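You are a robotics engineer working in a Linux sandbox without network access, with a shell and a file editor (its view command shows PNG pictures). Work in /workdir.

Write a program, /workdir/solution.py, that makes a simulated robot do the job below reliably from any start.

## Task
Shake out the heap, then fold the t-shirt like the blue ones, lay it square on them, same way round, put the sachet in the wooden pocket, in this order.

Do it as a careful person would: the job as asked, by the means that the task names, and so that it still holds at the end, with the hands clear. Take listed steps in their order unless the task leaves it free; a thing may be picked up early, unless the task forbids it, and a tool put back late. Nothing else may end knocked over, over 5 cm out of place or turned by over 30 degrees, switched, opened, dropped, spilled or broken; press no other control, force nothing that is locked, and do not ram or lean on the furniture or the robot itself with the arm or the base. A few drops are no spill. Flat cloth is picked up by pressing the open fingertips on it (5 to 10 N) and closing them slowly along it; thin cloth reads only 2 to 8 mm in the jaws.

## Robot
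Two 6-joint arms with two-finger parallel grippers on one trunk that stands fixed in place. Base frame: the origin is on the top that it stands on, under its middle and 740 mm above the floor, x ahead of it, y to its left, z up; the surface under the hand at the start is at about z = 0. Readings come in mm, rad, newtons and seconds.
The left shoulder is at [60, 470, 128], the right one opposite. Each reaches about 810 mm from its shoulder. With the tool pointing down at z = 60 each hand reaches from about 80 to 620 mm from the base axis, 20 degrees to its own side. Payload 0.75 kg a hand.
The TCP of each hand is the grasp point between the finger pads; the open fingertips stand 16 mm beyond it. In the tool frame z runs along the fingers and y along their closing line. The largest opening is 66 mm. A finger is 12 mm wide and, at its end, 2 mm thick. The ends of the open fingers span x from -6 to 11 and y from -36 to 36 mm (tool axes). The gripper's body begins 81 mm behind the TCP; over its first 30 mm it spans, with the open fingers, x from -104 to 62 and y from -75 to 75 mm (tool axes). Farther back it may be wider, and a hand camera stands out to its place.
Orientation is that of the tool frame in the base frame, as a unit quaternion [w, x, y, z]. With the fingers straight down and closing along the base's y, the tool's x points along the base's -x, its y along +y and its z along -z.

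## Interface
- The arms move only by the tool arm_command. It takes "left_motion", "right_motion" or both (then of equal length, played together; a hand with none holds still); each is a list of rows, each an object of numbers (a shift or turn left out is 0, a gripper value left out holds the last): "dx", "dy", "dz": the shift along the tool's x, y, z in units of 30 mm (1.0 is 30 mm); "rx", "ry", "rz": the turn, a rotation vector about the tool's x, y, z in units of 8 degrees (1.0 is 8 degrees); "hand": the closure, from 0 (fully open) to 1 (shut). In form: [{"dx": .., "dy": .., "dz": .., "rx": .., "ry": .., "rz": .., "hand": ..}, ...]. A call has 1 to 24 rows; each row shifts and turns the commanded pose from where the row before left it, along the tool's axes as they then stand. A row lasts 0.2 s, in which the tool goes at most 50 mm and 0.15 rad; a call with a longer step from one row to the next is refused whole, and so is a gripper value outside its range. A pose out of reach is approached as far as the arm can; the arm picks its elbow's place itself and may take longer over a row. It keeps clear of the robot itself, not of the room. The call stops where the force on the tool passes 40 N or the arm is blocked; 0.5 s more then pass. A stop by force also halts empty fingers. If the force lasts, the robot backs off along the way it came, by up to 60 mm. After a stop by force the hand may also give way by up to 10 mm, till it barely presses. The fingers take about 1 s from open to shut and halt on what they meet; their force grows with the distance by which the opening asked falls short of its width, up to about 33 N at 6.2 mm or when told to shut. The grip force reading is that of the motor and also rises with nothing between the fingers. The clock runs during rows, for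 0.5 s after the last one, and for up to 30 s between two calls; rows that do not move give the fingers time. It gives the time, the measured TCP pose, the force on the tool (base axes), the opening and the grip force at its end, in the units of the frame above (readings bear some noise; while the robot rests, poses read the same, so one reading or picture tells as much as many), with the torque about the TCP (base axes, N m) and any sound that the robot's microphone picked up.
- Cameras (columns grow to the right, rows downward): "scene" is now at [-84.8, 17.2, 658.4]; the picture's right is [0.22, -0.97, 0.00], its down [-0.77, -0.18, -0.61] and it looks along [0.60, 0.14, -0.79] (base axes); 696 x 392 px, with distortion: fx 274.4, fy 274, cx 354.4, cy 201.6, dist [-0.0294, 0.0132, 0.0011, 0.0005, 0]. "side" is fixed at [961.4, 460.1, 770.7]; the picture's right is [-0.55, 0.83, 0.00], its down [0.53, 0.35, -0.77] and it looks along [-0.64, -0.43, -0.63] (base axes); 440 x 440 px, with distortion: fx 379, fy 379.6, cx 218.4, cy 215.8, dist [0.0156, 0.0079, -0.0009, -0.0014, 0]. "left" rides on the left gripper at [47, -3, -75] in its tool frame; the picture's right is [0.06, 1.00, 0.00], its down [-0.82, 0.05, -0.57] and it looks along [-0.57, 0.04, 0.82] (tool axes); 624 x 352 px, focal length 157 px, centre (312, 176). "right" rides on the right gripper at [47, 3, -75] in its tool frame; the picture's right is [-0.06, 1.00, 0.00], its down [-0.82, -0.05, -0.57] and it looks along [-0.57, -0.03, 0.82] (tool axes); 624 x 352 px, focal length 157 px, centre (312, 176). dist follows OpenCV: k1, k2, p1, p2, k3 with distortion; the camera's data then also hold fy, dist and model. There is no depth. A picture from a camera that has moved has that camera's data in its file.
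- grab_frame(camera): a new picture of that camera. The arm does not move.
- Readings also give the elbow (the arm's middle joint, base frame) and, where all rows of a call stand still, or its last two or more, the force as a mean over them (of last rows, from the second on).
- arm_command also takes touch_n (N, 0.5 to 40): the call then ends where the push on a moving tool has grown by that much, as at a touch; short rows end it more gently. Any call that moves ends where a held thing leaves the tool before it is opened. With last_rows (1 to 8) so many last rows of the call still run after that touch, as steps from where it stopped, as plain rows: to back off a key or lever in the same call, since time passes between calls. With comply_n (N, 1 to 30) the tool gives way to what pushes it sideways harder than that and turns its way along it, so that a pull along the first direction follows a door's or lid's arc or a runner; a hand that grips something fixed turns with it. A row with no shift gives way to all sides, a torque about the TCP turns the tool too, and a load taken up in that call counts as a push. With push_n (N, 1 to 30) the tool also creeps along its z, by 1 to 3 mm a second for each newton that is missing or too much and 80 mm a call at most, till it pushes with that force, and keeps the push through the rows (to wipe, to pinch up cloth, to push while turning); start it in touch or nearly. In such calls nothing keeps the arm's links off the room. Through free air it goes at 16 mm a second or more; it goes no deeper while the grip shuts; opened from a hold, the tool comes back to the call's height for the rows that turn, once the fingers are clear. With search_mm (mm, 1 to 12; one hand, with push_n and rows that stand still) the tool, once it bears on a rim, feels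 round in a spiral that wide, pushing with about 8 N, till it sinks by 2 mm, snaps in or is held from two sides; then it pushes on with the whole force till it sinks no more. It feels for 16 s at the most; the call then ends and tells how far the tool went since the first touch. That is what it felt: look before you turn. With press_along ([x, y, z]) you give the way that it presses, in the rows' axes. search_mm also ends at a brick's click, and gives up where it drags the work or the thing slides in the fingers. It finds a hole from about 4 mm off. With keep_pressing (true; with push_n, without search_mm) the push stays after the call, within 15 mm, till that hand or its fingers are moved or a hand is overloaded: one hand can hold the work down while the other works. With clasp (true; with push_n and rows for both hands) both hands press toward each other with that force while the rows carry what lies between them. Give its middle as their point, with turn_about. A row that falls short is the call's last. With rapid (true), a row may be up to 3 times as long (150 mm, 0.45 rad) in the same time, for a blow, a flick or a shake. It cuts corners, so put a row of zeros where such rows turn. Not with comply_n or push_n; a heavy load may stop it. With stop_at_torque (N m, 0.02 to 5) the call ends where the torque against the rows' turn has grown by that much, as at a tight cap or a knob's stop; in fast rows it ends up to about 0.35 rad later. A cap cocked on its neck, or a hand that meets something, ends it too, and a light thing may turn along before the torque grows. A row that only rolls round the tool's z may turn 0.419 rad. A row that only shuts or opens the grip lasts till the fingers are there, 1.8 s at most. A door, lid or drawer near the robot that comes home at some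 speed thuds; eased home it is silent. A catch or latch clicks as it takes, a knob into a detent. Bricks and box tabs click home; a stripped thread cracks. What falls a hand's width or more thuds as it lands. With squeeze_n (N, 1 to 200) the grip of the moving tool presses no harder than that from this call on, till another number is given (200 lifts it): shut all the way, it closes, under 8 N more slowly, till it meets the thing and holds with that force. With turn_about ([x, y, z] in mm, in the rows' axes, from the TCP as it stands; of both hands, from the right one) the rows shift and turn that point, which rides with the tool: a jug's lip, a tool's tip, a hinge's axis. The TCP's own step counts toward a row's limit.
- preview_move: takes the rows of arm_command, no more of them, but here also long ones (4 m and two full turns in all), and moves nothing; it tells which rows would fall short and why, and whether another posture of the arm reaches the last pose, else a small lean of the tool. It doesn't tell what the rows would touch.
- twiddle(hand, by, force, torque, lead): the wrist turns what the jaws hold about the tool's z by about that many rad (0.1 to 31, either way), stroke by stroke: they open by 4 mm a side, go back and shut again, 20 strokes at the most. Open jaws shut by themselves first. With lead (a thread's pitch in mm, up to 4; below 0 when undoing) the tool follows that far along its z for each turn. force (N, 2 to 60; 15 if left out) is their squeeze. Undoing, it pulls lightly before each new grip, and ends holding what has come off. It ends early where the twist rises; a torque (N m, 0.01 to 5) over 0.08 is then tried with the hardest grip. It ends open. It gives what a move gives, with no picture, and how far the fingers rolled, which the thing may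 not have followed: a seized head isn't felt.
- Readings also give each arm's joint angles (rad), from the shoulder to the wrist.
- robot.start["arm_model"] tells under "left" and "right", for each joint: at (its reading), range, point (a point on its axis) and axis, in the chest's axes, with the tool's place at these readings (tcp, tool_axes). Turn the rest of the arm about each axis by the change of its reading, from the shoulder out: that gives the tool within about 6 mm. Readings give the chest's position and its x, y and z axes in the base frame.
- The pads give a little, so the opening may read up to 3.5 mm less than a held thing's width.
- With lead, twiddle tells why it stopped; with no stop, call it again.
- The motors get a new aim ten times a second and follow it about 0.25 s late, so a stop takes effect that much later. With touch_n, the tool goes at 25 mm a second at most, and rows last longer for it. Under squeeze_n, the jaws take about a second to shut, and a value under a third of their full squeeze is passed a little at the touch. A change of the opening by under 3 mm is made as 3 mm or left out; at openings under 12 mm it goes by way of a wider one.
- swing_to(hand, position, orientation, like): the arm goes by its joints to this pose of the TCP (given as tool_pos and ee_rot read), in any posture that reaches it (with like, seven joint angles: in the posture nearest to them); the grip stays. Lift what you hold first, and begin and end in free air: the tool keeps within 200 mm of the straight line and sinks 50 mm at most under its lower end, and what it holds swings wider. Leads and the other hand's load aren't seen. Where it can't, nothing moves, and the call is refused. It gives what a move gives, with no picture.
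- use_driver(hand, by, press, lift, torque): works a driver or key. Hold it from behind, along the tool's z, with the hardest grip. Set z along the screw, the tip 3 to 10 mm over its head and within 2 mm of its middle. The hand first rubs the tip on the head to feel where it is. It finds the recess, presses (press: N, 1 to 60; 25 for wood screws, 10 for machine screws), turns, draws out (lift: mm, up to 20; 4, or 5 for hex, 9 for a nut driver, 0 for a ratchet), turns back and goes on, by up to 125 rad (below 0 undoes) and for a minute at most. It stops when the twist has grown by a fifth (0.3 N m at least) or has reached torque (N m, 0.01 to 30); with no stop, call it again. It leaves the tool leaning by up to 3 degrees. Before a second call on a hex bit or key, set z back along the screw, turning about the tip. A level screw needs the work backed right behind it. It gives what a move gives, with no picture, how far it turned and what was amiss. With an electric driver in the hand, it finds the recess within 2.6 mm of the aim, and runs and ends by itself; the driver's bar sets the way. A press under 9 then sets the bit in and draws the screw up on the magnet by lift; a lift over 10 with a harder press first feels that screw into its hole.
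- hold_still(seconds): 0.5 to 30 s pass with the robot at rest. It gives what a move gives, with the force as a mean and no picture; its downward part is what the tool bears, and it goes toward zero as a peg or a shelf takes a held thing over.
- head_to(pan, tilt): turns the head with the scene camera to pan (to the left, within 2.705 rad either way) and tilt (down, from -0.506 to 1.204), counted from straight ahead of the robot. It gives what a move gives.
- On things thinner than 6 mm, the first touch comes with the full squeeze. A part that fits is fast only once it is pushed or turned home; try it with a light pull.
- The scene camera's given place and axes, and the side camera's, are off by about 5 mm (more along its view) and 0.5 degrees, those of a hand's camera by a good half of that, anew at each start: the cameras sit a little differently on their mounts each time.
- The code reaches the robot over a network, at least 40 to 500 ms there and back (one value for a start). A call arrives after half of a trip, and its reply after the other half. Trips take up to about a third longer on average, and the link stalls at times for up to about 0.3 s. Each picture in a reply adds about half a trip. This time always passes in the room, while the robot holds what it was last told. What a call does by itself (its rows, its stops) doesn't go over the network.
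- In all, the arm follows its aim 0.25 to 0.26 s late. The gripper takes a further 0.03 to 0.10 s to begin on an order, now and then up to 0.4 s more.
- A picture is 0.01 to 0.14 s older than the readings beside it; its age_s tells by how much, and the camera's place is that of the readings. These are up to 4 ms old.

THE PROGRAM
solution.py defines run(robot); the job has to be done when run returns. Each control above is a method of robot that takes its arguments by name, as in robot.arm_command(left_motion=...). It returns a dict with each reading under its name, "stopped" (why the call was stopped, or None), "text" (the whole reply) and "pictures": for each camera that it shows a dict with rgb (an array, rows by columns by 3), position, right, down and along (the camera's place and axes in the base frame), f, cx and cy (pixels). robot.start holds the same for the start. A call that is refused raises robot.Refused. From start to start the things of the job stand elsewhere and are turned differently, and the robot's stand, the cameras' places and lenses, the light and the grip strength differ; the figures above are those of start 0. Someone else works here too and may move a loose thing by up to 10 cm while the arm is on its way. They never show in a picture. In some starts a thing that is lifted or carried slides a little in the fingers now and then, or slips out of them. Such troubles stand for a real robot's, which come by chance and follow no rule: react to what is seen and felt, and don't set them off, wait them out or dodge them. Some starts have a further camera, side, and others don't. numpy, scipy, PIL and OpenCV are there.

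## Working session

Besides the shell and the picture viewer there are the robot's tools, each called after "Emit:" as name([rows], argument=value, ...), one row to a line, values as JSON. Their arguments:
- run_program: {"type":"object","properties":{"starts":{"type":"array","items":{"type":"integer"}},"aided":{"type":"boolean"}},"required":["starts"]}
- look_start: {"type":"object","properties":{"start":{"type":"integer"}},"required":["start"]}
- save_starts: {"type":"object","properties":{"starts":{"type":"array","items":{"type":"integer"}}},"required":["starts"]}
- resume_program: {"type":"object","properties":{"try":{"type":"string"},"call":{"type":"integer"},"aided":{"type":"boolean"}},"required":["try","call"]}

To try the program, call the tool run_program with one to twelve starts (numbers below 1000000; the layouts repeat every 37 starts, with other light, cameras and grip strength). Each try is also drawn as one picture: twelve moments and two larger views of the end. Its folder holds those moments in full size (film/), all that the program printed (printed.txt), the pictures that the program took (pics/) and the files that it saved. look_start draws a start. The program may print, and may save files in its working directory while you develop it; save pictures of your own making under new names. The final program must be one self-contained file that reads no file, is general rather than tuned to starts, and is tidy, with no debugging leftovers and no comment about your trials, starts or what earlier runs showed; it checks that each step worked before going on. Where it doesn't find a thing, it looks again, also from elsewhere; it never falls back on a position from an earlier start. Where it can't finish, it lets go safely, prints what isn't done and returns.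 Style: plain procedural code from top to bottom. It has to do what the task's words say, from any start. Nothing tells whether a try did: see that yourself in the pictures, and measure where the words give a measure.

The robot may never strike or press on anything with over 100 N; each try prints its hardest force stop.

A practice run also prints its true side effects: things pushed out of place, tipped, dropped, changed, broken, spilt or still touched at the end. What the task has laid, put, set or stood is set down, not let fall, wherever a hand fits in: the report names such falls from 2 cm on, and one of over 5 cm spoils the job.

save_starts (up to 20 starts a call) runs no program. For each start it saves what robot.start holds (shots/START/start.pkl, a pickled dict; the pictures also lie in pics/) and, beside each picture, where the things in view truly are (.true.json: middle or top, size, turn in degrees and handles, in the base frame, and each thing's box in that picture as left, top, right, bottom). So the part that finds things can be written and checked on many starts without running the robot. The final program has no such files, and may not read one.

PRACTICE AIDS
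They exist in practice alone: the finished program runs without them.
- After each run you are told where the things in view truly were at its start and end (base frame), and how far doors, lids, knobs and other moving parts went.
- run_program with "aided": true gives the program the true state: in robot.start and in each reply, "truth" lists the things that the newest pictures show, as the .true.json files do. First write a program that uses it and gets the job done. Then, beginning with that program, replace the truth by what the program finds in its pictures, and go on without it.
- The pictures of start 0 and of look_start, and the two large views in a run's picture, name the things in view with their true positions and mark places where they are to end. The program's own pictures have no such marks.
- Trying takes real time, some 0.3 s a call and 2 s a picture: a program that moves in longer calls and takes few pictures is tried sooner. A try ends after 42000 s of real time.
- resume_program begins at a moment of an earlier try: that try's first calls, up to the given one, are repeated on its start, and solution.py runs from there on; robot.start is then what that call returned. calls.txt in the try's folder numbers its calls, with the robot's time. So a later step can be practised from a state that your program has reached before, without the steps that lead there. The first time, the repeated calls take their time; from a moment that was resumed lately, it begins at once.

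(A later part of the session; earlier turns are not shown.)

```bash
cd /workdir && cat dev/task4.py
```

```text
LEAN={'left':30,'right':22}
def leaning(h,R,x,tilt): return tipped(R,x[2]-90*SIDE[h],tilt)
def choose_place(cam,rim,x_best,xs):
    c=colours(cam,0); things=solid_part(c['wood']|c['blue']|c['purple'],6)
    shirt=find_shirt(cam,S['table'])
    if shirt is not None: things&=~grown(shirt,8)
    room=signed_distance(things|~S['table']); rim=np.array([(u,s*v) for u,v in rim for s in(-1,1)],float)
    spots=np.array([(x,y) for x in xs for y in range(-130,131,5)],float)
    clear=sample(room,spots[:,None]+rim).min(1)
    best=(np.minimum(clear,24)-0.15*np.abs(spots[:,1]+V.get('yc',55))-0.2*np.abs(spots[:,0]-x_best)).argmax()
    log('place',spots[best],'clear',round(clear[best]))
    return spots[best]
def spread_heap(cam,shirt):
    x1,yc=choose_place(cam,[(0,235),(40,215),(90,165),(200,165),(325,165)],165,range(135,200,5))
    a,b=far_ends(cam,shirt); out=unit(a-b); ends={'left':a,'right':b}
    T={h:ends[h]-SIDE[h]*out*12 for h in HANDS}
    G={h:dict(out=out,bite=18,gap=18,follow=0,R=reach(h,[lift(T[h],-8),lift(T[h],110)],radial(h,T[h]),24)) for h in HANDS}
    for attempt in range(3):
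        hover(T,G,70)
        for h in G:
            c=hand_view(h,5); deep=-signed_distance(c['yellow']|~c['seen'])
            P=GRID[(deep>=10+3*attempt)&c['yellow']&c['seen']&(np.linalg.norm(GRID-T[h],axis=-1)<55)]
            if len(P): T[h]=P[(P@out*SIDE[h]-0.35*np.linalg.norm(P-T[h],axis=1)).argmax()]
        G=press_shut(T,G,3.)
        if not G: break
    else: return False
    half=185; side=lambda h,x:A(x,yc+SIDE[h]*half)
    if not go(**{h:[raised(h,90),aloft(h,(side(h,380)+T[h])/2,290,40),aloft(h,side(h,380),450,55)] for h in HANDS}): return False
    while half<220:
        pull=S['r']['right_force'][1]-S['r']['left_force'][1]; log('   half',half,'pull',round(pull,1))
        if pull>7: break
        half+=18
        if not go(**{h:aloft(h,side(h,380),450,55) for h in HANDS}): return False
    half-=4
    if not play(shake(2)): return False
    if not go(**{h:[aloft(h,side(h,x1+390),375,55),aloft(h,side(h,x1+240),240,40),aloft(h,side(h,x1),20,20)] for h in HANDS}): return False
    let_go(HANDS,34,{h:A(-V.get('sw1',0),SIDE[h]*V.get('sw1',0)) for h in HANDS}); return True
def lay_from_hem(cam,shirt,a,b):
    x0,yc=choose_place(cam,[(0,160),(120,160),(245,195),(290,215),(330,230),(385,135),(425,55),(420,0)],120,range(95,160,5))
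    t=unit(b-a); u=perp(t); ends=dict(zip(HANDS,sorted([(a,-t),(b,t)],key=lambda e:-e[0][1])))
    G={h:hold(h,p-14*o,-u,V.get('b2',18),tilt=15,pitch=V.get('p2',3),side=o,inset=14) for h,(p,o) in ends.items()}
    if not pinch(shirt,G): return False
    half=np.linalg.norm(aim('left')[0]-aim('right')[0])/2+V.get('tense',2); log('   half',half)
    side=lambda h,x:A(x,yc+SIDE[h]*half)+S['bias'][h]*[1,0]
    if not go(**{h:[raised(h,70),aloft(h,side(h,np.clip(a[0],320,460)),330,50),aloft(h,side(h,460),535,72)] for h in HANDS}): return False
    if V.get('n2',1) and not play(shake(V.get('n2',1))): return False
    show('shaken')
    end={h:reach(h,[lift(side(h,x0+18),0)],-90*SIDE[h],15) for h in HANDS}
    if not go(**{h:[aloft(h,side(h,590),440,65),aloft(h,side(h,400),290,45),way(h,side(h,x0+90),70,end[h]),at(side(h,x0+18),4,end[h],None,30)] for h in HANDS}): return False
    show('laid'); let_go(HANDS,24,{h:A(-V.get('sw2',24),0) for h in HANDS}); return True
def turn_over(h,x,start,flat,line,R,top):
    """carry the pinched point from start over the line, to the mirror image of where it lay on the flat shirt"""
    b=S['bias'][h]; pivot=line+5; ways=[]
    for a in(40,70,105,135):
        u,v=start+(flat-start)*min(1,a/105); r=V.get('k',0.93)*(v-pivot)
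        ways.append(way(h,spot(x,h,u,pivot+r*np.cos(np.radians(a)))+b,4+r*np.sin(np.radians(a)),R,None,28))
    end=2*pivot-flat[1]; log('   fold',h,np.round(start),np.round(flat),round(end))
    ways+=[way(h,spot(x,h,flat[0],end+14)+b,top+10,R,None,28),way(h,spot(x,h,flat[0],end)+b,top,R,None,15)]
    if not go(**{h:ways}): return False
    return let_go([h],22,{h:-outward(x,h)*V.get('sw3',22)})
def fold_sides(shirt,x,now,flat,bite,line,tops):
    G={h:hold(h,spot(x,h,*now[h]),outward(x,h),bite) for h in HANDS}
    if not pinch(shirt,G): return False
    start={h:to_frame(g['found'],x)*[1,SIDE[h]]-A(0,g['bite']) for h,g in G.items()}
    u,v=start['right']; L=v-line-5
    if not go(right=way('right',spot(x,'right',u,v-0.04*L)+S['bias']['right'],4+0.25*L,leaning('right',G['right']['R'],x,25),None,28)): return False
    return all(turn_over(h,x,start[h],start[h]+flat[h]-now[h],line,G[h]['R'],top) for h,top in zip(HANDS,tops))
def fold_corners(shirt,x):
    now={h:A(V.get('cu',55),width_at(rim(shirt,x,h),V.get('cu',55))) for h in HANDS}
    return fold_sides(shirt,x,now,now,V.get('b4',16),V.get('l4',84),(7,7))
def cuff(shirt,x,h):
    P=rim(shirt,x,h); Q=P[(P[:,0]>235)&(P[:,0]<365)]; u=min(Q[Q[:,1]>Q[:,1].max()-3,0].mean()-V.get('su',16),325)
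    return A(u,width_at(P,u))
def fold_sleeves(shirt,x,flat):
    now={h:cuff(shirt,x,h) for h in HANDS}
    flat={h:flat[h] if np.linalg.norm(flat[h]-now[h])<70 and now[h][1]>190 else now[h] for h in HANDS}
    return fold_sides(shirt,x,now,flat,V.get('b3',18),V.get('l3',87),(9,13))
def fold_hem(shirt,x):
    """fold the hem onto the shoulders and pinch both together; gives the frame, the length to the fold and to the collar"""
    x,P=measure_strip(shirt,x); top=P[np.abs(P[:,1])<80,0].max(); G={}; across={}; shoulders={}
    for h in HANDS:
        Q=rim(shirt,x,h); v=across[h]=np.clip(width_at(Q,Q[:,0].min()+25)-V.get('in5',17),60,82); line=Q[np.abs(Q[:,1]-v)<6,0]
        G[h]=hold(h,spot(x,h,line.min(),v),-along(x[2]),V.get('b5',22),tilt=LEAN[h],pitch=V.get('p5',9)); shoulders[h]=np.median(line[line>300])
    if not pinch(shirt,G,4.,6.): return None
    land=np.mean(list(shoulders.values()))-V.get('b6',33); yaw=V.get('yaw',25); log('   shoulders',shoulders,'across',across,'land',land,'top',top)
    start={h:to_frame(g['found'],x)[0]+g['bite'] for h,g in G.items()}; ways={}
    for h in HANDS:
        L=(land-start[h])/2; ways[h]=[]
        for a in np.radians([20,45,70,95,120,145,165]):
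            r=L*(1-0.1*np.sin(2*a)**2-0.05*np.sin(a)); p=spot(x,h,land-L-r*np.cos(a),across[h])+S['bias'][h]; z=6+r*np.sin(a)
            ways[h].append(at(p,z,reach(h,[lift(p,z)],x[2]-90*SIDE[h],LEAN[h]),None,35))
    if not go(**ways): return None
    for h in HANDS:
        c=hand_view(h,5); c['seen']&=to_frame(GRID-S['bias'][h],x)[...,0]>land-4
        S['bias'][h]=match_view(h,c,shirt,spot(x,h,shoulders[h],across[h]))
    inner={h:spot(x,h,land,across[h])+S['bias'][h] for h in HANDS}; G={}
    for h in HANDS:
        out=along(x[2]+yaw*SIDE[h]); bite=np.clip((shoulders[h]-land)*np.cos(np.radians(yaw)),24,44)
        G[h]=hold(h,inner[h]+bite*out,out,bite,gap=V.get('g6',10),tilt=28,pitch=V.get('p6',8),follow=0.45)
    if not go(**{h:way(h,inner[h],24,aim(h)[1],None,15) for h in HANDS}): return None
    snap('side'); todo=dict(G)
    for attempt in range(3):
        if press_shut({h:middle(g,g['edge']) for h,g in todo.items()},todo,5.,7): return None
        if not go(**{h:way(h,inner[h]-12*along(x[2]),55,G[h]['R'],None,25) for h in todo}): return None
        left={h:float(sample(hand_view(h,5)['yellow'],np.array([spot(x,h,shoulders[h]-du,across[h]+dv)+S['bias'][h] for du in(6,10,14) for dv in(-6,0,6)])).mean()) for h in todo}
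        log('   left on the table',left); snap('side'); tr()
        todo={h:G[h] for h in todo if left[h]>0.5}
        if not todo: break
        for h,g in todo.items(): G[h]=todo[h]=hold(h,g['edge'],g['out'],g['bite']+3,gap=g['gap']+3,tilt=28,pitch=14,follow=0.45)
        if not go(**{h:way(h,inner[h],24,G[h]['R'],None,20) for h in todo}): return None
    return x,(land-np.mean(list(start.values())))/2,top-land
def board_rim(n=8):
    k=np.linspace(-1,1,n); e=np.ones(n)
    return np.vstack([np.c_[k,e],np.c_[k,-e],np.c_[e,k],np.c_[-e,k]])*BOARD/2+A(POCKET,0)
def work_pose(board,strip,x):
    """a free place for the board, at which both hands reach the pile"""
    clear=signed_distance(strip); table=-signed_distance(S['table']); rim=board_rim(); best=None
    hand=place(A([365,175],[335,160]),x)
    for a in range(-50,11,5):
        spots=np.array([(x,y) for x in range(120,330,10) for y in range(100,460,10)],float); turned=lambda P:spots[:,None]+place(np.atleast_2d(P),A(0,0,a))
        P=turned(rim); short=lambda d,least:np.maximum(least-d.min(1),0)
        cost=6*(short(sample(clear,P),24)+short(sample(table,P),-10)+short(np.linalg.norm(P-shoulder('left')[:2],axis=-1),135)+short(np.linalg.norm(P,axis=-1),80))
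        Q=np.abs(to_frame(hand-spots[:,None],A(0,0,a))-A(PILE_AHEAD,0))-PILE/2
        cost+=3*short(Q.max(-1),32)+3*short(np.linalg.norm(turned(A(PILE_AHEAD-100,75))-shoulder('left')[:2],axis=-1),235)
        far=np.linalg.norm(turned(A([PILE_AHEAD+130,-75],[PILE_AHEAD-100,-75]))-shoulder('right')[:2],axis=-1)
        cost+=np.maximum(far-[700,660],0).sum(1)+0.04*np.linalg.norm(spots-board[:2],axis=1)+0.3*abs(a-board[2])+0.4*abs(a+10)
        i=cost.argmin()
        if best is None or cost[i]<best[0]: best=(cost[i],A(*spots[i],a),far[i])
    log('work pose',best); return best[1]
def board_truth():
    t=truth('wooden pocket')
    if t: log('   true board',t['top'],t['yaw']-90)
def slide_board(board,goal):
    """take the board by the side wall of its pocket and slide it to goal"""
    h='left'; wall=A(-4,-61); R=reach(h,[lift(place(wall,board),10)],board[2]); opening=closure(50)
    p=place(wall,board)+S['bias'][h]*0.5
    if not go(left=[way(h,p,150,R,opening,FAST),way(h,p,52,R)]): return False
    seen=match_board(hand_view(h,None),board,-1); log('   board',np.round(board,1),'by hand',seen if seen is None else np.round(seen,1))
    if seen is None: seen=board
    R=reach(h,[lift(place(wall,seen),10)],seen[2]); p=place(wall,seen); lag=np.clip(tip(h)-aim(h)[0],-8,8)
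    if not go(left=[at(p-0.6*lag[:2],36,R),at(p-0.6*lag[:2],14-lag[2],R,None,15)]): return False
    S['squeeze']=40; grip(1.,[h],5); show('wall',[h])
    if not 3<S['r']['left_gripper_width']<13: return False
    start=aim(h)[0]; z=start[2]+V.get('relief',6); now=board; to=goal.copy()
    for attempt in range(3):
        ways=[]
        for k in(0.25,0.5,0.75,1):
            x=now+k*(to-now); ways.append(way(h,start[:2]+place(wall,x)-place(wall,board),z,ex(A(0,0,np.radians(x[2]-board[2])))@R,None,18))
        if not go(turn=0.05,left=ways): return False
        show('slid',[h]); found=find_board(snap('scene'),goal); log('   at',found,'goal',goal,'torque',S['r']['left_torque']); board_truth()
        if found is None or(np.linalg.norm(found[:2]-goal[:2])<8 and abs(found[2]-goal[2])<3.5): break
        now,to=to,to+np.clip(goal-found,[-25,-25,-12],[25,25,12])
    S['squeeze']=200; grip(closure(26),[h],2); p,R=aim(h)
    return go(left=[way(h,p,60,R,None,25),way(h,p,170,R,None,FAST),park_pose(h)])
def on_pile(cam,pile):
    """how the yellow shirt lies on the pile: its collar end and far end, its middle at both, its width"""
    P=to_frame(outline(find_shirt(cam,S['table'],PILE_TOP+12)),pile); collar=np.percentile(P[np.abs(P[:,1])<75,0],2); far=np.median(np.sort(P[np.abs(P[:,1])<45,0])[-25:])
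    (l,_),(r,_)=side_line(P,far-150,far-25,1),side_line(P,far-150,far-25,-1); mid=(l+r)/2
    return dict(collar=collar,far=far,near_v=mid[0]-60*mid[1],far_v=mid[0]+100*mid[1],width=l[0]-r[0])
def lay_on_pile(x,hang,collar,pile):
    bias=dict(S['bias']); start={h:aim(h)[0][:2] for h in HANDS}
    v={h:to_frame(start[h]-bias[h],x)[1]+SIDE[h]*V.get('t6',2) for h in HANDS}; R={h:aim(h)[1] for h in HANDS}
    end=collar-(hang+collar)/2; edge=end+hang; log('   hang',hang,'collar',collar,'v',v)
    rise={h:[way(h,start[h]-du*along(x[2]),z,R[h]) for du,z in((20,100),(60,hang-15),(95,PILE_TOP+hang+35))] for h in HANDS}
    if not go(step=35,**rise): return False
    snap('side'); near=far=0.
    R={h:tipped(ori(pile[2]-(90+V.get('y7',0))*SIDE[h],20 if h=='left' else 40),pile[2],V.get('p7',12)) for h in HANDS}
    def both(*points): return {h:[way(h,place(A(u,v[h]+dv),pile)+bias[h],PILE_TOP+z,R[h],None,pace) for u,dv,z,pace in points] for h in HANDS}
    def arc(a,r): return(edge-r*np.sin(np.radians(a)),far+(near-far)*a/90,6+r*np.cos(np.radians(a)),28)
    over=V.get('over',14)
    for attempt in range(V.get('tries',2)):
        if not go(**both((edge+over,far,hang+35,35))): return False
        if attempt==0: snap('side')
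        if not go(**both((edge+over-4,far,hang-12,20),arc(15,hang-14),arc(35,hang-12),arc(55,hang-10),arc(72,hang-7),(end+4,near,26,20))): return False
        show('laid'); m=on_pile(snap('scene'),pile); log('   on pile',{k:round(v,1) for k,v in m.items()}); tr(); snap('side')
        if attempt+1==V.get('tries',2) or max(abs(m['near_v']),abs(m['far_v']))<8 and m['far']>edge-10: break
        if not go(**both(arc(65,hang-8),arc(35,hang-8),arc(10,hang+10))): return False
        far-=np.clip(m['far_v'],-25,25); near-=np.clip(m['near_v'],-25,25); shift=np.clip(edge-m['far'],0,25); over+=shift
    if not go(**both((end,near,V.get('z6',8),12))): return False
    show('set'); let_go(HANDS,V.get('r6',34),{h:-along(pile[2])*V.get('sw6',36) for h in HANDS}); return True
def take_sachet(h,x,level):
    head=max((x[2]+k*180 for k in(-1,0,1)),key=lambda a:along(a)@along(0.6*radial(h,x[:2]))); p=x[:2]+22*along(head)
    R=reach(h,[lift(p,0),lift(p,60)],head)
    if not go(**{h:[way(h,p,150,R,0.,FAST),way(h,p,level+62,R)]}): return False
    cam=hand_view(h,None); seen=find_sachet(cam,np.linalg.norm(GRID-x[:2],axis=-1)<140); log('   sachet',np.round(x),'by hand',seen if seen is None else np.round(seen),truth('sachet'))
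    if seen is None: return False
    p=seen[:2]; R=reach(h,[lift(p,0),lift(p,60)],head+(seen[2]-head+90)%180-90)
    if not go(**{h:at(p,level+34,R)}): return False
    lag=np.clip(tip(h)-aim(h)[0],-9,9)
    if not go(**{h:at(p-lag[:2],level+7-lag[2],R,None,16)}): return False
    S['squeeze']=9; grip(1.,[h],2); show('sachet',[h]); S['held']=tip(h)[2]-level
    return 30<S['r'][h+'_gripper_width']<50
def set_down(h,p,R,level):
    if not go(**{h:way(h,p,level+S['held']+12,R,None,14)}): return False
    lag=tip(h)-aim(h)[0]; go(**{h:way(h,p,level+S['held']-lag[2]-2,R,None,7)}); show('set down',[h])
    grip(closure(S['r'][h+'_gripper_width']+12),[h],3); p,R=aim(h)
    return go(**{h:[way(h,p,p[2]+35,R,None,20),way(h,p,160,R,None,FAST),park_pose(h)]})
def put_in_pocket(board):
    h='left'; R=reach(h,[lift(board[:2],10)],board[2]-90); p,Q=aim(h); z=S['held']+41
    if not go(left=[way(h,p,z-20,Q,None,15),way(h,place(A(-5,-230),board),z-8,R),way(h,place(A(-5,-165),board),z,R)],step=36): return False
    lag=np.clip(tip(h)[2]-z,-12,0); log('   lag',lag)
    if not go(left=[way(h,place(A(-5,-140),board),z-lag,R,None,15),way(h,place(A(-5,40),board),z-lag,R)],step=36): return False
    seen=match_board(hand_view(h,None),board); log('   pocket',np.round(board,1),'by hand',seen if seen is None else np.round(seen,1)); board_truth()
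    if seen is None: seen=board
    R=reach(h,[lift(seen[:2],10)],seen[2]-90)
    if not go(left=way(h,seen[:2],z-4,R,None,20)): return False
    return set_down(h,seen[:2]-np.clip(tip(h)[:2]-aim(h)[0][:2],-8,8),R,8)
def stow_sachet(board):
    for attempt in range(6):
        cam=snap('scene'); x=find_sachet(cam,grown(S['table'],10)); found=find_board(cam,board); board=board if found is None else found
        if x is None: return False
        u,v=to_frame(x,board); log('sachet',np.round(x),'in pocket frame',round(u),round(v),truth('sachet'))
        if abs(u)<34 and abs(v)<70: return True
        h='left' if np.linalg.norm(x[:2]-shoulder('left')[:2])<570 else 'right'
        if take_sachet(h,x,6 if -45<u<60 and abs(v)<115 else 0):
            p,Q=aim(h); R=ori(0); spot=A(265,15)
            if put_in_pocket(board) if h=='left' else go(step=36,right=[way(h,p,p[2]+16,Q,None,15),way(h,spot,p[2]+16,R)]) and set_down(h,spot,R,0): continue
        show('failed'); let_go([h],66)
    return False
```

```bash
cd /workdir && cat dev/job4.py; echo ------------; cat dev/exp1.py; echo -----------; cat dev/runner.py; echo ------; cat dev/layouts.py | head -30
```

```text
VAR={17:dict(cu=55,yaw=12,p6=6),4:dict(cu=30,n2=0,y7=20),6:dict(cu=80,p6=0,n2=0,p7=0),20:dict(cu=55,p6=14,sw1=20,y7=20,p7=22),27:dict(cu=30,yaw=35,sw1=20,p7=0,y7=20),21:dict(cu=80,tense=5),5:dict(cu=55,n2=0,sw1=20,b6=40,p7=22),32:dict(cu=55,tense=5,n2=0,y7=20,b6=27)}
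def job(robot):
    begin(robot); S['bias']={h:np.zeros(2) for h in HANDS}
    L=layout(); V.update(VAR.get(L,{})); log('layout',L,V)
    go(**{h:park_pose(h) for h in HANDS}); head(0,1.0)
    cam=snap('scene'); S['table']=find_table(cam); home=find_board(cam); board_truth()
    shirt=find_shirt(cam,S['table']); x=None
    for attempt in range(5):
        m=measure_flat(shirt); hem=find_hem(shirt); log('state',m and {k:np.round(v,2).tolist() for k,v in m.items()}); tr()
        if m and m['hem']<5 and m['cover']>0.93 and m['length']>385 and 285<m['width']<335 and abs(m['frame'][2])<45: x=m['frame']; break
        if attempt==4: return
        done=lay_from_hem(cam,shirt,hem[1],hem[2]) if hem and hem[0]<6.5 and m['area']>70000 else spread_heap(cam,shirt)
        if not done: show('failed'); let_go(HANDS)
        cam,shirt=look()
    flat={h:cuff(shirt,x,h) for h in HANDS}
    log('== corners',S['r']['time_s'])
    if not fold_corners(shirt,x): show('failed'); let_go(HANDS)
    cam,shirt=look(); tr()
    log('== sleeves',S['r']['time_s'])
    if not fold_sleeves(shirt,x,flat): show('failed'); let_go(HANDS)
    cam,shirt=look(); tr(); snap('side')
    board=find_board(cam,home); board=home if board is None else board; goal=work_pose(board,shirt,x)
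    log('== slide',S['r']['time_s'])
    if not slide_board(board,goal): show('failed'); let_go(['left'],50); return
    cam,shirt=look(); board=find_board(cam,goal); pile=find_pile(cam,board); log('== hem',S['r']['time_s'],pile,truth('folded blue t-shirt'))
    held=fold_hem(shirt,x)
    if held is None: show('failed'); let_go(HANDS); look(); return
    log('== lay',S['r']['time_s'])
    if not lay_on_pile(*held,pile): show('failed'); let_go(HANDS)
    cam=snap('scene'); tr(); snap('side'); log('   on pile',{k:round(v,1) for k,v in on_pile(cam,pile).items()})
    go(left=way('left',place(A(40,0),pile),220,ori(pile[2]),None,FAST)); snap('left')
    if V.get('all',0):
        board=find_board(cam,board); slide_board(board,home); log('stowed',stow_sachet(home)); snap('side'); tr()
------------
def hold(h,edge,out,bite,gap=9.,tilt=0.,pitch=4.,**more):
    head=max((heading(perp(out)),heading(-perp(out))),key=lambda a:along(a)@along(0.7*radial(h,edge)))
    R=reach(h,[lift(edge,-8),lift(edge+8*along(head),50)],head,tilt,(heading(-out),pitch))
    return dict(edge=edge,out=out,bite=bite,gap=gap,R=R,pitch=pitch,ahead=along(head)*max(0,14-0.7*np.degrees(np.arccos(-R[2,2]))),**more)
def span(g): return (g['bite']+g['gap'])/np.cos(np.radians(g.get('pitch',0)))
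def hover(T,G,z):
    ways={}
    for h,g in G.items():
        c=closure(span(g)); p=T[h]+g.get('ahead',0)
        ways[h]=[way(h,p-0.15*(p-aim(h)[0][:2]),z+55,g['R'],c,FAST),way(h,p,z,g['R'],c)]
    return go(**ways)
def press_shut(T,G,surface=2.):
    level={h:max(surface,span(g)/2*np.sin(np.radians(g.get('pitch',0)))) for h,g in G.items()}
    go(**{h:at(T[h],level[h]+18,g['R'],closure(span(g)),14) for h,g in G.items()})
    give={h:np.linalg.norm(T[h]-shoulder(h)[:2])/375 for h in G}; lag={h:tip(h)-aim(h)[0] for h in G}
    off={h:np.clip(lag[h][:2],-6,6)+1.5*along(radial(h,T[h])) for h in G}
    go(**{h:at(T[h]-off[h],level[h]-np.clip(lag[h][2],-6,8)-V.get('F',3)*give[h],G[h]['R'],None,9) for h in G}); log('   lag',{h:np.round(lag[h],1) for h in G}); show('down',G)
    if V.get('pics'): snap('side',*G)
    paths={}
    for h,g in G.items():
        p,R=S['cmd'][h]; force=S['r'][h+'_force'][2]
        p=p-A(0,0,np.clip(10-force,0,8)*give[h]-np.clip(force-18,0,6)*give[h]/2)
        shift=-lift(g['out']*g.get('follow',0.35)*(g['bite']+g['gap']),level[h]-surface)
        paths[h]=[(p,R,S['grip'][h])]+[(p+shift*k,R,1.) for k in(0.05,0.3,0.65,1,1,1)]
    S['squeeze']=30; play(paths); S['squeeze']=200
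    if any(S['r'][h+'_grip_force']<10 and holds(h) for h in G): grip(1.,G)
    show('pinch',G)
    if V.get('pics'): snap('side',*G)
    return {h:g for h,g in G.items() if not holds(h)}
def fold_hem(shirt,x):
    x,P=measure_strip(shirt,x); top=P[np.abs(P[:,1])<80,0].max(); G={}; across={}; shoulders={}
    for h in HANDS:
        Q=rim(shirt,x,h); v=across[h]=np.clip(width_at(Q,Q[:,0].min()+25)-V.get('in5',19),62,80); line=Q[np.abs(Q[:,1]-v)<6,0]
        G[h]=hold(h,spot(x,h,line.min(),v),-along(x[2]),V.get('b5',20),tilt=LEAN[h],pitch=V.get('p5',7)); shoulders[h]=np.median(line[line>300])
    if not pinch(shirt,G,4.,6.): return None
    start={h:to_frame(g['found'],x)[0]+g['bite'] for h,g in G.items()}; ways={}; common=(S['bias']['left']+S['bias']['right'])/4
    land=np.mean(list(shoulders.values()))-V.get('b6',29); log('   shoulders',shoulders,'across',across,'land',land,'start',start)
    for h in HANDS:
        L=(land-start[h])/2; ways[h]=[]
        for a in np.radians([20,45,70,95,120,145,165,178]):
            r=L*(1-0.1*np.sin(2*a)**2-0.05*np.sin(a)); p=spot(x,h,land-L-r*np.cos(a),across[h]+V.get('t5',1))+S['bias'][h]+(common-S['bias'][h])*a/np.pi; z=8+r*np.sin(a)
            ways[h].append(at(p,z,reach(h,[lift(p,z)],x[2]-90*SIDE[h],LEAN[h]),None,35 if a<3 else 18))
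    if not go(**ways): return None
    show('hem down'); let_go(HANDS,24,{h:along(x[2])*V.get('sw5',22) for h in HANDS})
    return x,top
def scoop_at(h,x,u,v,bite,yaw,tilt):
    out=along(x[2]+yaw*SIDE[h])
    return hold(h,spot(x,h,u,v)+out*bite,out,bite,gap=V.get('g7',8),tilt=tilt,pitch=V.get('p7',24),follow=V.get('f7',0.5))
def scoop(shirt,x,top):
    P=to_frame(outline(shirt),x); fold=np.median(P[(np.abs(P[:,1])<60)&(P[:,0]<top-100),0]); bite=V.get('b7',36); yaw=V.get('yaw',55)
    half={h:width_at(rim(shirt,x,h),top-85) for h in HANDS}; log('   top',top,'fold',fold,'half',half)
    G={}; todo=HANDS; corner={}
    for attempt in range(3):
        view={h:scoop_at(h,x,top-54,half[h]-28,35,25,26) for h in todo}
        hover({h:middle(g,g['edge']) for h,g in view.items()},view,64)
        for h in todo:
            c=hand_view(h,3.); d=[edge_along(c,spot(x,h,top-du,half[h]),outward(x,h),30) for du in(44,54,64,74)]; log('   side',h,d); d=[k for k in d if k is not None]
            v=half[h]+np.clip(np.median(d) if d else 0,-18,12); d=[edge_along(c,spot(x,h,top-22,v-dv),along(x[2]),35) for dv in(14,20,26)]; log('   seam',d,'v',v); d=[k for k in d if k is not None]
            corner[h]=A(top-32+np.clip(np.median(d) if d else 0,-18,18),v)
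            G[h]=scoop_at(h,x,corner[h][0]-V.get('in7',30),v-bite*np.sin(np.radians(yaw)),bite,yaw,6)
        T={h:middle(G[h],G[h]['edge']) for h in todo}; log('   corner',corner)
        go(**{h:at(T[h],52,G[h]['R'],closure(span(G[h]))) for h in todo})
        todo=press_shut(T,{h:G[h] for h in todo},5.)
        if not todo: break
        bite+=5
    else: return None
    u=np.mean([corner[h][0] for h in HANDS])-V.get('in7',30)+2
    return x,u-fold,top-u
def follow(plan,points):
    """go through the points, each hand's command set off by what it lags"""
    lag={h:np.clip(tip(h)-aim(h)[0],-20,20) for h in HANDS}; log('   lag',{h:np.round(lag[h]) for h in HANDS})
    return go(**{h:[way(h,p[:2]-lag[h][:2],p[2]-lag[h][2],R,None,pace) for p,R,pace in(plan(h,*q) for q in points)] for h in HANDS})
def lay_on_pile(x,hang,collar,pile):
    start={h:aim(h)[0][:2] for h in HANDS}; half=np.linalg.norm(aim('left')[0]-aim('right')[0])/2+V.get('t6',8); R={h:aim(h)[1] for h in HANDS}
    mid=(start['left']+start['right'])/2; x=A(*mid,x[2])
    end=collar-(hang+collar)/2; edge=end+hang; log('   hang',hang,'collar',collar,'half',half)
    up={h:ori(x[2]-90*SIDE[h],38) for h in HANDS}; blend=lambda a,b,k:a@ex(k*rv(a.T@b))
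    if not go(step=30,**{h:[way(h,spot(x,h,-du,half),z,blend(R[h],up[h],k)) for du,z,k in((5,40,0.1),(22,100,0.5))] for h in HANDS}): return False
    snap('side','left','right','scene')
    if not go(step=35,**{h:[way(h,spot(x,h,-du,half),z,up[h]) for du,z in((70,hang-15),(110,PILE_TOP+hang+35))] for h in HANDS}): return False
    snap('side','scene'); tr()
    def plan(h,u,z,k,pace):
        yaw=V.get('y8',45); down=tipped(ori(pile[2]-(90+yaw)*SIDE[h],V.get('l8',8) if h=='left' else 20),pile[2]-yaw*SIDE[h],V.get('p8',22))
        return lift(place(A(u,half*SIDE[h]),pile),PILE_TOP+z),blend(ori(pile[2]-90*SIDE[h],30 if h=='left' else 42),down,k),pace
    def arc(a,r): return(edge-r*np.sin(np.radians(a)),6+r*np.cos(np.radians(a)),max(0,a-15)/70,26)
    over=V.get('over',14)
    if not follow(plan,[(edge+over,hang+50,0,35),(edge+over,hang+30,0,12)]): return False
    snap('side','scene')
    if not follow(plan,[(edge+over-4,hang-12,0,15),arc(15,hang-14)]): return False
    if not follow(plan,[arc(35,hang-12),arc(52,hang-10)]): return False
    if not follow(plan,[arc(70,hang-7),(end+8,34,1,20)]): return False
    show('laid'); m=on_pile(snap('scene'),pile); log('   on pile',{k:round(v,1) for k,v in m.items()}); tr(); snap('side','left','right')
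    if not follow(plan,[(end,V.get('z6',14),1,10)]): return False
    show('set'); snap('side'); let_go(HANDS,V.get('r6',34),{h:along(pile[2]+(180-V.get('y8',45))*SIDE[h])*V.get('sw6',32) for h in HANDS}); return True
def job(robot):
    begin(robot); S['bias']={h:np.zeros(2) for h in HANDS}
    cam=snap('scene'); S['table']=find_table(cam); board=find_board(cam); pile=find_pile(cam,board); log(board,pile); shirt=find_shirt(cam,S['table'])
    P=GRID[shirt]; x=A(P[:,0].min()+10,P[:,1].mean(),0)
    x,top=fold_hem(shirt,x)
    cam,shirt=look(); tr(); snap('side'); V['pics']=1
    held=scoop(shirt,x,top)
    if held is None: show('failed'); let_go(HANDS); look(); return
    if not lay_on_pile(*held,pile): show('failed'); let_go(HANDS)
    cam=snap('scene'); tr(); snap('side'); log('   on pile',{k:round(v,1) for k,v in on_pile(cam,pile).items()})
-----------
def run(robot):
    import traceback
    try: job(robot)
    except Exception: log(traceback.format_exc())
------
LAY={0: [430.0, 389.0], 1: [390.0, 378.0], 2: [362.0, 382.0], 3: [398.0, 306.0], 4: [390.0, 335.0], 5: [521.0, 327.0], 6: [340.0, 332.0], 7: [446.0, 345.0], 8: [475.0, 417.0], 9: [381.0, 461.0], 10: [445.0, 367.0], 11: [350.0, 351.0], 12: [352.0, 303.0], 13: [479.0, 438.0], 14: [393.0, 304.0], 15: [398.0, 337.0], 16: [359.0, 315.0], 17: [386.0, 348.0], 18: [506.0, 386.0], 19: [415.0, 345.0], 20: [465.0, 420.0], 21: [333.0, 342.0], 22: [432.0, 388.0], 23: [361.0, 385.0], 24: [339.0, 331.0], 25: [391.0, 446.0], 26: [469.0, 281.0], 27: [503.0, 453.0], 28: [487.0, 424.0], 29: [444.0, 427.0], 30: [627.0, 325.0], 31: [400.0, 372.0], 32: [416.0, 384.0], 33: [345.0, 322.0], 34: [356.0, 302.0], 35: [359.0, 483.0], 36: [378.0, 336.0]}
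def layout():
    c=truth('linen board')['centre']
    return min(LAY,key=lambda s:np.hypot(LAY[s][0]-c[0],LAY[s][1]-c[1]))
```

```bash
cd /workdir && ls runs | tail -30 && cat dev/sheet.py && cat dev/tv.py && cat dev/fake.py && cat dev/dry5.py && cat dev/dry6.py && cat runs/017*/log.txt
```

```text
011_start32
011_start35
011_start5
012_start17
012_start20
012_start21
012_start27
012_start30
012_start4
012_start5
012_start6
013_start17
013_start20
013_start21
013_start27
013_start32
013_start4
013_start5
013_start6
014_start17
014_start20
014_start21
014_start27
014_start32
014_start4
014_start5
014_start6
015_start20
016_start20
017_start20
"""sheet.py run n1 n2 ... : pictures by number; scene as top view, side cropped on the yellow"""
import sys; sys.path.insert(0,'/workdir/dev')
from tv import *
H=int(os.environ.get('H',340)); b=list(map(float,os.environ.get('B','250,620,-220,150').split(',')))
def tile(f):
    c=load(f); im=c['rgb']
    if 'side' in f or ('scene' in f and os.environ.get('RAW')):
        h=cv2.cvtColor(im,cv2.COLOR_RGB2HSV); m=((h[...,0]>20)&(h[...,0]<36)&(h[...,1]>95)&(h[...,2]>50)).astype(np.uint8); m=cv2.morphologyEx(m,cv2.MORPH_OPEN,np.ones((5,5)))
        n,l,st,ce=cv2.connectedComponentsWithStats(m); k=1+st[1:,4].argmax() if n>1 else 0; x,y,w,hh=st[k,:4]; r=int(max(w,hh)*0.62+10); cx,cy=x+w//2,y+hh//2
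        im=cv2.resize(np.pad(im,((r,r),(r,r),(0,0)))[cy:cy+2*r,cx:cx+2*r],(H,H),interpolation=cv2.INTER_CUBIC)
    elif 'scene' in f: im=top(c,float(os.environ.get('Z',5)),(b[0],b[1]),(b[2],b[3]),(b[1]-b[0])/H)[:H]
    else: im=im[:264,90:534]; im=cv2.resize(im,(int(H*444/264),H),interpolation=cv2.INTER_CUBIC)
    im=im[:,:,::-1].copy(); cv2.putText(im,f.split('start')[-1].replace('/pics/',':')[:-4],(4,16),0,0.55,(0,0,255),2); return im
def sheet(fs,out='/workdir/view/m.png',W=1900):
    rows=[[]]
    for f in fs:
        if f is None:
            if rows[-1]: rows.append([])
            continue
        t=tile(f)
        if sum(x.shape[1] for x in rows[-1])+t.shape[1]>W: rows.append([])
        rows[-1].append(t)
    rows=[np.hstack(r) for r in rows if r]; w=max(r.shape[1] for r in rows)
    cv2.imwrite(out,np.vstack([np.pad(r,((0,0),(0,w-r.shape[1]),(0,0))) for r in rows]))
if __name__=='__main__':
    fs=[]
    for a in sys.argv[1:]:
        if a.startswith('runs'): run=a; fs.append(None)
        else: fs+=glob.glob(f'{run}/pics/{int(a):03d}_*.png')
    sheet(fs)
"""tv.py [-s size] [-c cams] [-k last] runs... : one row per run; scene pictures as top views"""
import sys, glob, json, os, argparse, numpy as np, cv2
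sys.path.insert(0,'/workdir/dev')
from lib import *
def load(f):
    c=json.load(open(f[:-4]+'.json')); c={k:(np.array(v,float) if isinstance(v,list) else v) for k,v in c.items()}
    c['rgb']=cv2.imread(f)[:,:,::-1].copy(); return c
if __name__=='__main__':
    ap=argparse.ArgumentParser(); ap.add_argument('-s',type=int,default=330); ap.add_argument('-c',default='scene,side'); ap.add_argument('-k',default=':'); ap.add_argument('-o',default='view/m.png'); ap.add_argument('-w',type=int,default=99)
    ap.add_argument('-b',default='20,680,-420,420'); ap.add_argument('--raw',action='store_true'); ap.add_argument('runs',nargs='+'); a=ap.parse_args()
    b=list(map(float,a.b.split(','))); rows=[]
    for r in a.runs:
        fs=[f for f in sorted(glob.glob(f'{r}/pics/*.png')) if '/000_' not in f and f[:-4].split('_')[-1] in a.c.split(',')]
        fs=eval(f'fs[{a.k}]') if ':' in a.k else [fs[int(i)] for i in a.k.split(',') if -len(fs)<=int(i)<len(fs)]
        row=[]
        for f in fs:
            c=load(f); im=top(c,5,(b[0],b[1]),(b[2],b[3]),(b[1]-b[0])/a.s) if 'scene' in f and not a.raw and c['along'][2]<-0.7 else c['rgb']
            im=cv2.resize(im,(int(im.shape[1]*a.s/im.shape[0]),a.s),interpolation=cv2.INTER_AREA)[:,:,::-1].copy()
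            cv2.putText(im,r.rstrip('/').split('start')[-1]+':'+os.path.basename(f)[:3],(4,16),0,0.55,(0,0,255),2); row.append(im)
        for i in range(0,len(row),a.w): rows.append(np.hstack(row[i:i+a.w]))
    if len(rows)>4 and max(r.shape[1] for r in rows)<1000:
        W=max(r.shape[1] for r in rows); k=2000//W; rows=[np.pad(r,((0,0),(0,W-r.shape[1]),(0,0))) for r in rows]; rows=[np.hstack(rows[i:i+k]) for i in range(0,len(rows),k)]
    W=max(r.shape[1] for r in rows)
    cv2.imwrite(a.o,np.vstack([np.pad(r,((0,0),(0,W-r.shape[1]),(0,0))) for r in rows]))
"""dry run of solution.py on an ideal robot (no cloth): checks row limits, syntax, counts time"""
import sys, pickle, json, numpy as np, importlib.util, copy
from scipy.spatial.transform import Rotation as Rot
class Fake:
    class Refused(Exception): pass
    def __init__(s,n,tr=None):
        s.start=pickle.load(open(f'/workdir/shots/{n}/start.pkl','rb')); s.start['truth']=json.load(open(f'/workdir/shots/{n}/pics/000_scene.true.json'))['things']
        s.st={k:v for k,v in s.start.items() if k!='pictures'}; s.t=0; s.n=0; s.tr=tr
    def rep(s):
        s.n+=1; s.st['time_s']=round(s.t,1); r=copy.deepcopy(s.st); r['pictures']={}; return r
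    def arm_command(s,left_motion=None,right_motion=None,**o):
        k=3 if o.get('rapid') else 1; n=0
        if left_motion and right_motion: assert len(left_motion)==len(right_motion)
        for h,rows in (('left',left_motion),('right',right_motion)):
            if not rows: continue
            assert 1<=len(rows)<=24; n=len(rows)
            p=np.array(s.st[h+'_tool_pos'],float); q=s.st[h+'_ee_rot']; R=Rot.from_quat([*q[1:],q[0]])
            for r in rows:
                d=np.array([r.get(a,0) for a in('dx','dy','dz')])*30; w=np.radians(np.array([r.get(a,0) for a in('rx','ry','rz')])*8)
                assert np.linalg.norm(d)<=50*k+1e-6,(h,d); assert np.linalg.norm(w)<=0.15*k+1e-6 or (abs(w[2])<0.419 and np.linalg.norm(w[:2])+np.linalg.norm(d)<1e-9),(h,w)
                p=p+R.apply(d); R=R*Rot.from_rotvec(w)
                if 'hand' in r: assert 0<=r['hand']<=1; s.st[h+'_gripper_width']=max(5.,66*(1-r['hand']))
            q=R.as_quat(); s.st[h+'_tool_pos']=list(p); s.st[h+'_ee_rot']=[q[3],*q[:3]]
        s.t+=0.2*n+0.7; return s.rep()
    def head_to(s,pan,tilt): s.t+=1.2; return s.rep()
    def hold_still(s,seconds): s.t+=seconds; return s.rep()
    def swing_to(s,hand,position,orientation,like=None):
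        s.st[hand+'_tool_pos']=list(position); s.st[hand+'_ee_rot']=list(orientation); s.t+=3; return s.rep()
    def grab_frame(s,camera):
        s.t+=0.4; r={'pictures':{camera:s.start['pictures'][camera]},'stopped':None,'truth':s.st['truth']}; return r
if __name__=='__main__':
    for n in sys.argv[1:]:
        spec=importlib.util.spec_from_file_location('sol','/workdir/solution.py'); m=importlib.util.module_from_spec(spec); spec.loader.exec_module(m)
        f=Fake(int(n)); m.show=lambda t:None; m.run(f); print('start',n,'time',round(f.t,1),'calls',f.n)
import sys,glob; sys.path.insert(0,'/workdir/dev')
from fake import *
from tv import load
import cv2
for n in map(int,sys.argv[1:]):
    spec=importlib.util.spec_from_file_location('sol','/workdir/solution.py'); m=importlib.util.module_from_spec(spec); spec.loader.exec_module(m)
    f=Fake(n); f.st['text']=''
    for h in('left','right'): f.st[h+'_grip_force']=30; f.st[h+'_force']=[0,0,11]
    def lg(*a):
        if any(k in str(a[0]) for k in('reach','work','hang','shoulders','STOP')): print(*a)
    def sh(tag,hands=('left','right')):
        if tag in('down','set'): print('   ',tag,[(h,np.round(m.aim(h)[0]).tolist(),'tilt',round(np.degrees(np.arccos(-m.aim(h)[1][2,2]))),np.round(m.ik(h,*m.S['cmd'][h]),1).tolist()) for h in hands])
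    m.show=sh; m.log=lg; m.begin(f); m.S['bias']={h:np.zeros(2) for h in m.HANDS}; m.V.update(m.VAR.get(n,{})); m.tr=lambda:None; print('=====',n,m.V)
    m.match_view=lambda *a:np.zeros(2); m.edge_along=lambda *a:None; m.board_truth=lambda:None
    cam=load(sorted(glob.glob(f'/workdir/runs/010_start{n}/pics/*_scene.png'))[1]); m.S['table']=m.find_table(cam); home=m.find_board(cam)
    m.go(**{h:m.park_pose(h) for h in m.HANDS}); T=[]
    m.spread_heap(cam,m.find_shirt(cam,m.S['table'])); T.append(f.t)
    def mask(half,x): poly=half+[(a,-b) for a,b in half[::-1]]; return cv2.fillPoly(np.zeros(m.GRID.shape[:2],np.uint8),[m.cells(m.place(np.array(poly,float),x)).round().astype(np.int32)],1)>0
    flat=[(0,158),(248,158),(245,195),(330,230),(385,135),(425,55),(412,0)]
    s=mask(flat,m.A(470,-55,180)); h=m.find_hem(s)
    m.lay_from_hem(cam,s,h[1],h[2]); T.append(f.t)
    x=m.A(125,-55,0); s=mask(flat,x)
    m.fold_corners(s,x); T.append(f.t)
    m.fold_sleeves(s,x,{h:m.cuff(s,x,h) for h in m.HANDS}); T.append(f.t)
    strip=mask([(0,94),(400,94),(425,55)],x)
    goal=m.work_pose(home,strip,x); m.find_board=lambda cam,near:near; m.match_board=lambda cam,near,*a:near
    m.slide_board(home,goal); T.append(f.t); pile=m.pile_on(goal)
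    hv=m.hand_view; m.hand_view=lambda h,z:dict(hv(h,z),yellow=np.zeros(m.GRID.shape[:2],bool))
    held=m.fold_hem(strip,x); T.append(f.t)
    m.on_pile=lambda *a:dict(collar=-114,far=114,near_v=10,far_v=0,width=190)
    m.lay_on_pile(*held,pile)
    print('start',n,'times',np.round(T+[f.t]),'calls',f.n)
import sys,glob; sys.path.insert(0,'/workdir/dev')
from fake import *
from tv import load
import cv2
n=20
spec=importlib.util.spec_from_file_location('sol','/workdir/solution.py'); m=importlib.util.module_from_spec(spec); spec.loader.exec_module(m)
f=Fake(n); f.st['text']=''
for h in('left','right'): f.st[h+'_grip_force']=30; f.st[h+'_force']=[0,0,11]
def sh(tag,hands=('left','right')): print('   ',tag,[(h,np.round(m.aim(h)[0]).tolist(),'tilt',round(np.degrees(np.arccos(-m.aim(h)[1][2,2]))),np.round(m.ik(h,*m.S['cmd'][h]),1).tolist()) for h in hands])
m.show=sh; m.log=print; m.tr=lambda:None; m.begin(f); m.go(**{h:m.park_pose(h) for h in m.HANDS}); f.start.update({k:v for k,v in f.st.items()})
f.start['pictures']['scene']=load('/workdir/runs/014_start20/pics/073_scene.png')
m.match_view=lambda *a:np.zeros(2); m.edge_along=lambda *a:None; m.on_pile=lambda *a:dict(a=1)
lk=m.look
def look():
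    cam,s=lk(); return cam,s&(m.GRID[...,0]>325)
m.look=look; t0=f.t
pts=np.array([[x,y,z] for x in(26,46,66) for y in(-22,0,22) for z in(-97,-68)]+[[s*20,t*75,-81] for s in(-1,1) for t in(-1,1)]+[[-104,s*25,-81] for s in(-1,1)],float)
cmd=f.arm_command; worst=[]
def ac(left_motion=None,right_motion=None,**o):
    n=len(left_motion or right_motion); lo=(999,); hh=999; tb=999
    for i in range(n):
        r=cmd(left_motion and left_motion[i:i+1],right_motion and right_motion[i:i+1],**o); f.t-=0.7; B={}
        for h in m.HANDS:
            B[h]=P=np.array(r[h+'_tool_pos'])+pts@m.rot(r[h+'_ee_rot']).T
            Q=np.c_[np.abs(m.to_frame(P,m.A(297,197,1)))-m.PILE/2,P[:,2]-50]; d=np.linalg.norm(np.maximum(Q,0),axis=1)+np.minimum(Q.max(1),0)
            lo=min(lo,(round(d.min()),h,i)); tb=min(tb,P[:,2].min())
        hh=min(hh,np.linalg.norm(B['left'][:,None]-B['right'],axis=-1).min())
    f.t+=0.7; print('      call',n,'pile',lo,'hands',round(hh),'table',round(tb)); return r
f.arm_command=ac
m.job(f); print(f.t-t0)
[120.27923419 195.41485214   1.25737552] [297.28050163 197.29934762   1.25737552]
strip [(20, 93, 89), (80, 91, 91), (140, 93, 97), (200, 95, 97), (260, 93, 92), (320, 93, 89), (380, 95, 95)] ext [-10. -98.] [429.  96.]
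   match left [12.  2.] miss 52 of 2226
   side, edge [None, 0.0]
   match right [ 4. -2.] miss 57 of 2071
   side, edge [None, -2.0]
   lag {'left': array([ 5.9, -0.2,  7.4]), 'right': array([-0.7,  1.4,  3.2])}
[down] t=115.3 stop=None
    l p=[127.6  37.3  18. ] err=[10.4 -0.7 11.3] ang=[-0.7 -1.4  0.5] F=[0.2, 9.0, 15.3] w=29.4 g=0.1
    r p=[ 124.  -125.3   18.2] err=[-0.5  3.2  5.5] ang=[ 0.7 -0.6  0.4] F=[0.4, 0.3, 8.3] w=29.2 g=0.8
[pinch] t=118.1 stop=None
    l p=[130.8  36.1  18.1] err=[ 3.4 -2.3 11.4] ang=[-1.2 -1.3 -0.2] F=[-4.6, 3.1, 9.1] w=2.9 g=32.8
    r p=[ 131.8 -124.2   18.7] err=[-2.8  4.   7.7] ang=[ 1.4 -0.8  0.8] F=[-5.5, -2.1, 13.9] w=1.9 g=32.7
   shoulders {'left': np.float64(414.78932710348886), 'right': np.float64(417.4921538507371)} across {'left': np.float64(74.03813677682021), 'right': np.float64(70.21620247279989)} land 387.140740477113 start {'left': np.float64(12.329952897530081), 'right': np.float64(15.820686843923085)}
[hem down] t=123.3 stop=None
    l p=[508.   52.1  36. ] err=[2.3 3.6 7.6] ang=[0.2 0.  0. ] F=[-6.3, 4.9, 2.9] w=2.9 g=33.2
    r p=[ 505.5 -111.9   27.3] err=[-5.5 -0.2 -2. ] ang=[-0.6  0.5  0.4] F=[-6.3, -4.1, 1.2] w=1.7 g=33.3
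   truth {'centre': [421.0, -34.0, 14.0], 'corners': [[338.0, 65.0, 24.0], [325.0, -129.0, 26.0], [522.0, -111.0, 3.0], [525.0, 55.0, 24.0]], 'top_z': 51.0, 'own_corners': [[510.0, -66.0, 10.0], [526.0, 5.0, 10.0], [435.0, -59.0, 7.0], [447.0, -27.0, 20.0]], 'lies_open': 0.28, 'neck': [540.0, -25.0, 2.0]}
   top 429.49073267673066 fold 204.1108297495386 half {'left': np.float64(102.10731164821944), 'right': np.float64(90.25541201307284)}
   side left [-8.0, -9.0, -16.0, -13.0]
   seam [2.0, 8.0, 11.0] v 91.10731164821944
   side right [1.0, 7.0, 8.0, 9.0]
   seam [-12.0, -7.0, -3.0] v 97.75541201307284
   corner {'left': array([405.49073268,  91.10731165]), 'right': array([390.49073268,  97.75541201])}
   lag {'left': array([ 6.9,  3.9, 10.4]), 'right': array([-1.6, -1.2, -6.1])}
[down] t=133.4 stop=None
    l p=[506.3  54.5  28.9] err=[ 9.5  5.1 17.7] ang=[-0.4 -0.9  0.7] F=[-0.3, 4.0, 14.8] w=46.6 g=0.0
    r p=[ 496.3 -126.8   28.3] err=[-0.5  0.3  2.4] ang=[-0.2 -0.3  0.1] F=[1.7, 2.3, 2.1] w=47.5 g=0.1
[pinch] t=135.6 stop=None
    l p=[496.5  37.9  25.1] err=[11.7  6.9 18.7] ang=[-0.8 -1.3  0.8] F=[-3.9, 5.6, 8.5] w=6.3 g=21.0
    r p=[ 490.1 -111.9   16.8] err=[ 6.5 -2.3  7.4] ang=[ 0.7 -0.6 -0.8] F=[9.3, 1.3, 11.7] w=2.1 g=33.0
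   hang 165.87990292719206 collar 59.5 half 71.65023227177898
   truth {'centre': [372.0, -3.0, 130.0], 'corners': [[303.0, 83.0, 99.0], [375.0, -120.0, 248.0], [479.0, 20.0, 93.0], [321.0, 95.0, 95.0]], 'top_z': 261.0, 'own_corners': [[366.0, -69.0, 233.0], [394.0, -11.0, 225.0], [395.0, -13.0, 115.0], [387.0, -25.0, 139.0]], 'lies_open': 0.15, 'neck': [437.0, 24.0, 192.0]}
   lag {'left': array([  7.,   1., -16.]), 'right': array([ -1.,   0., -19.])}
   lag {'left': array([ 5.,  2., -3.]), 'right': array([-4.,  1., -6.])}
   lag {'left': array([ 6.,  4., -1.]), 'right': array([ -1.,   1., -19.])}
   lag {'left': array([4., 3., 3.]), 'right': array([ -1.,   2., -20.])}
[laid] t=148.2 stop=None
    l p=[247.6 272.3  99.6] err=[4.2 1.3 3.4] ang=[-0.1  0.2  1.1] F=[3.2, -2.2, 0.9] w=5.0 g=33.1
    r p=[254.2 114.8 104.4] err=[ -1.   -0.1 -13.5] ang=[-1.3  0.2 -0.4] F=[3.4, 6.6, 1.6] w=1.7 g=32.6
   on pile {'collar': np.float64(-64.1), 'far': np.float64(147.2), 'near_v': np.float64(99.2), 'far_v': np.float64(31.4), 'width': np.float64(121.6)}
   truth {'centre': [354.0, 241.0, 58.0], 'corners': [[271.0, 312.0, 71.0], [244.0, 127.0, 106.0], [486.0, 161.0, 21.0], [469.0, 276.0, 21.0]], 'top_z': 112.0, 'own_corners': [[255.0, 162.0, 78.0], [256.0, 231.0, 88.0], [366.0, 239.0, 72.0], [502.0, 215.0, 1.0]], 'lies_open': 0.32, 'neck': [306.0, 277.0, 95.0]}
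   lag {'left': array([4., 1., 3.]), 'right': array([ -1.,  -0., -14.])}
[set] t=149.8 stop=None
    l p=[240.5 273.7  83.5] err=[5.  1.6 8.2] ang=[-0.6 -1.1  0.6] F=[0.6, 0.4, 2.9] w=5.0 g=33.0
    r p=[246.3 116.9  88.2] err=[-0.4 -0.2 -3.5] ang=[-0.6 -0.4 -0.1] F=[1.6, 3.8, 1.7] w=1.7 g=32.6
   truth {'centre': [351.0, 241.0, 54.0], 'corners': [[206.0, 276.0, 56.0], [219.0, 119.0, 59.0], [482.0, 160.0, 7.0], [463.0, 278.0, 18.0]], 'top_z': 92.0, 'own_corners': [[251.0, 168.0, 56.0], [239.0, 231.0, 78.0], [363.0, 239.0, 72.0], [503.0, 222.0, 1.0]], 'lies_open': 0.36, 'neck': [304.0, 280.0, 87.0]}
   on pile {'collar': np.float64(-90.4), 'far': np.float64(149.6), 'near_v': np.float64(25.8), 'far_v': np.float64(22.3), 'width': np.float64(224.8)}
```

View /workdir/start0/pics/000_scene.png

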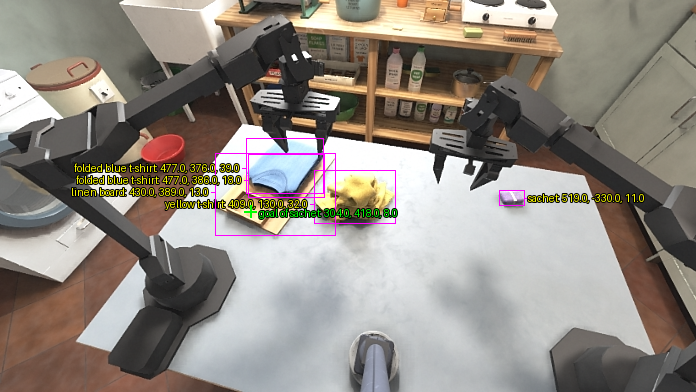

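```bash
cd /workdir && ls runs/017_start20/pics | tr '\n' ' ' | tail -c 900; echo; H=300 python3 dev/sheet.py runs/017_start20 $(ls runs/017_start20/pics | grep _side | sed 's/_.*//' | tail -14 | sed 's/^0*//')
```

```text
078_scene.json 078_scene.png 080_left.json 080_left.png 081_right.json 081_right.png 089_scene.json 089_scene.png 090_side.json 090_side.png 092_left.json 092_left.png 093_right.json 093_right.png 098_side.json 098_side.png 099_left.json 099_left.png 100_right.json 100_right.png 102_side.json 102_side.png 103_left.json 103_left.png 104_right.json 104_right.png 106_side.json 106_side.png 107_left.json 107_left.png 108_right.json 108_right.png 109_scene.json 109_scene.png 111_side.json 111_side.png 112_scene.json 112_scene.png 114_side.json 114_side.png 115_scene.json 115_scene.png 119_scene.json 119_scene.png 120_side.json 120_side.png 121_left.json 121_left.png 122_right.json 122_right.png 124_side.json 124_side.png 127_scene.json 127_scene.png 128_side.json 128_side.png 
```

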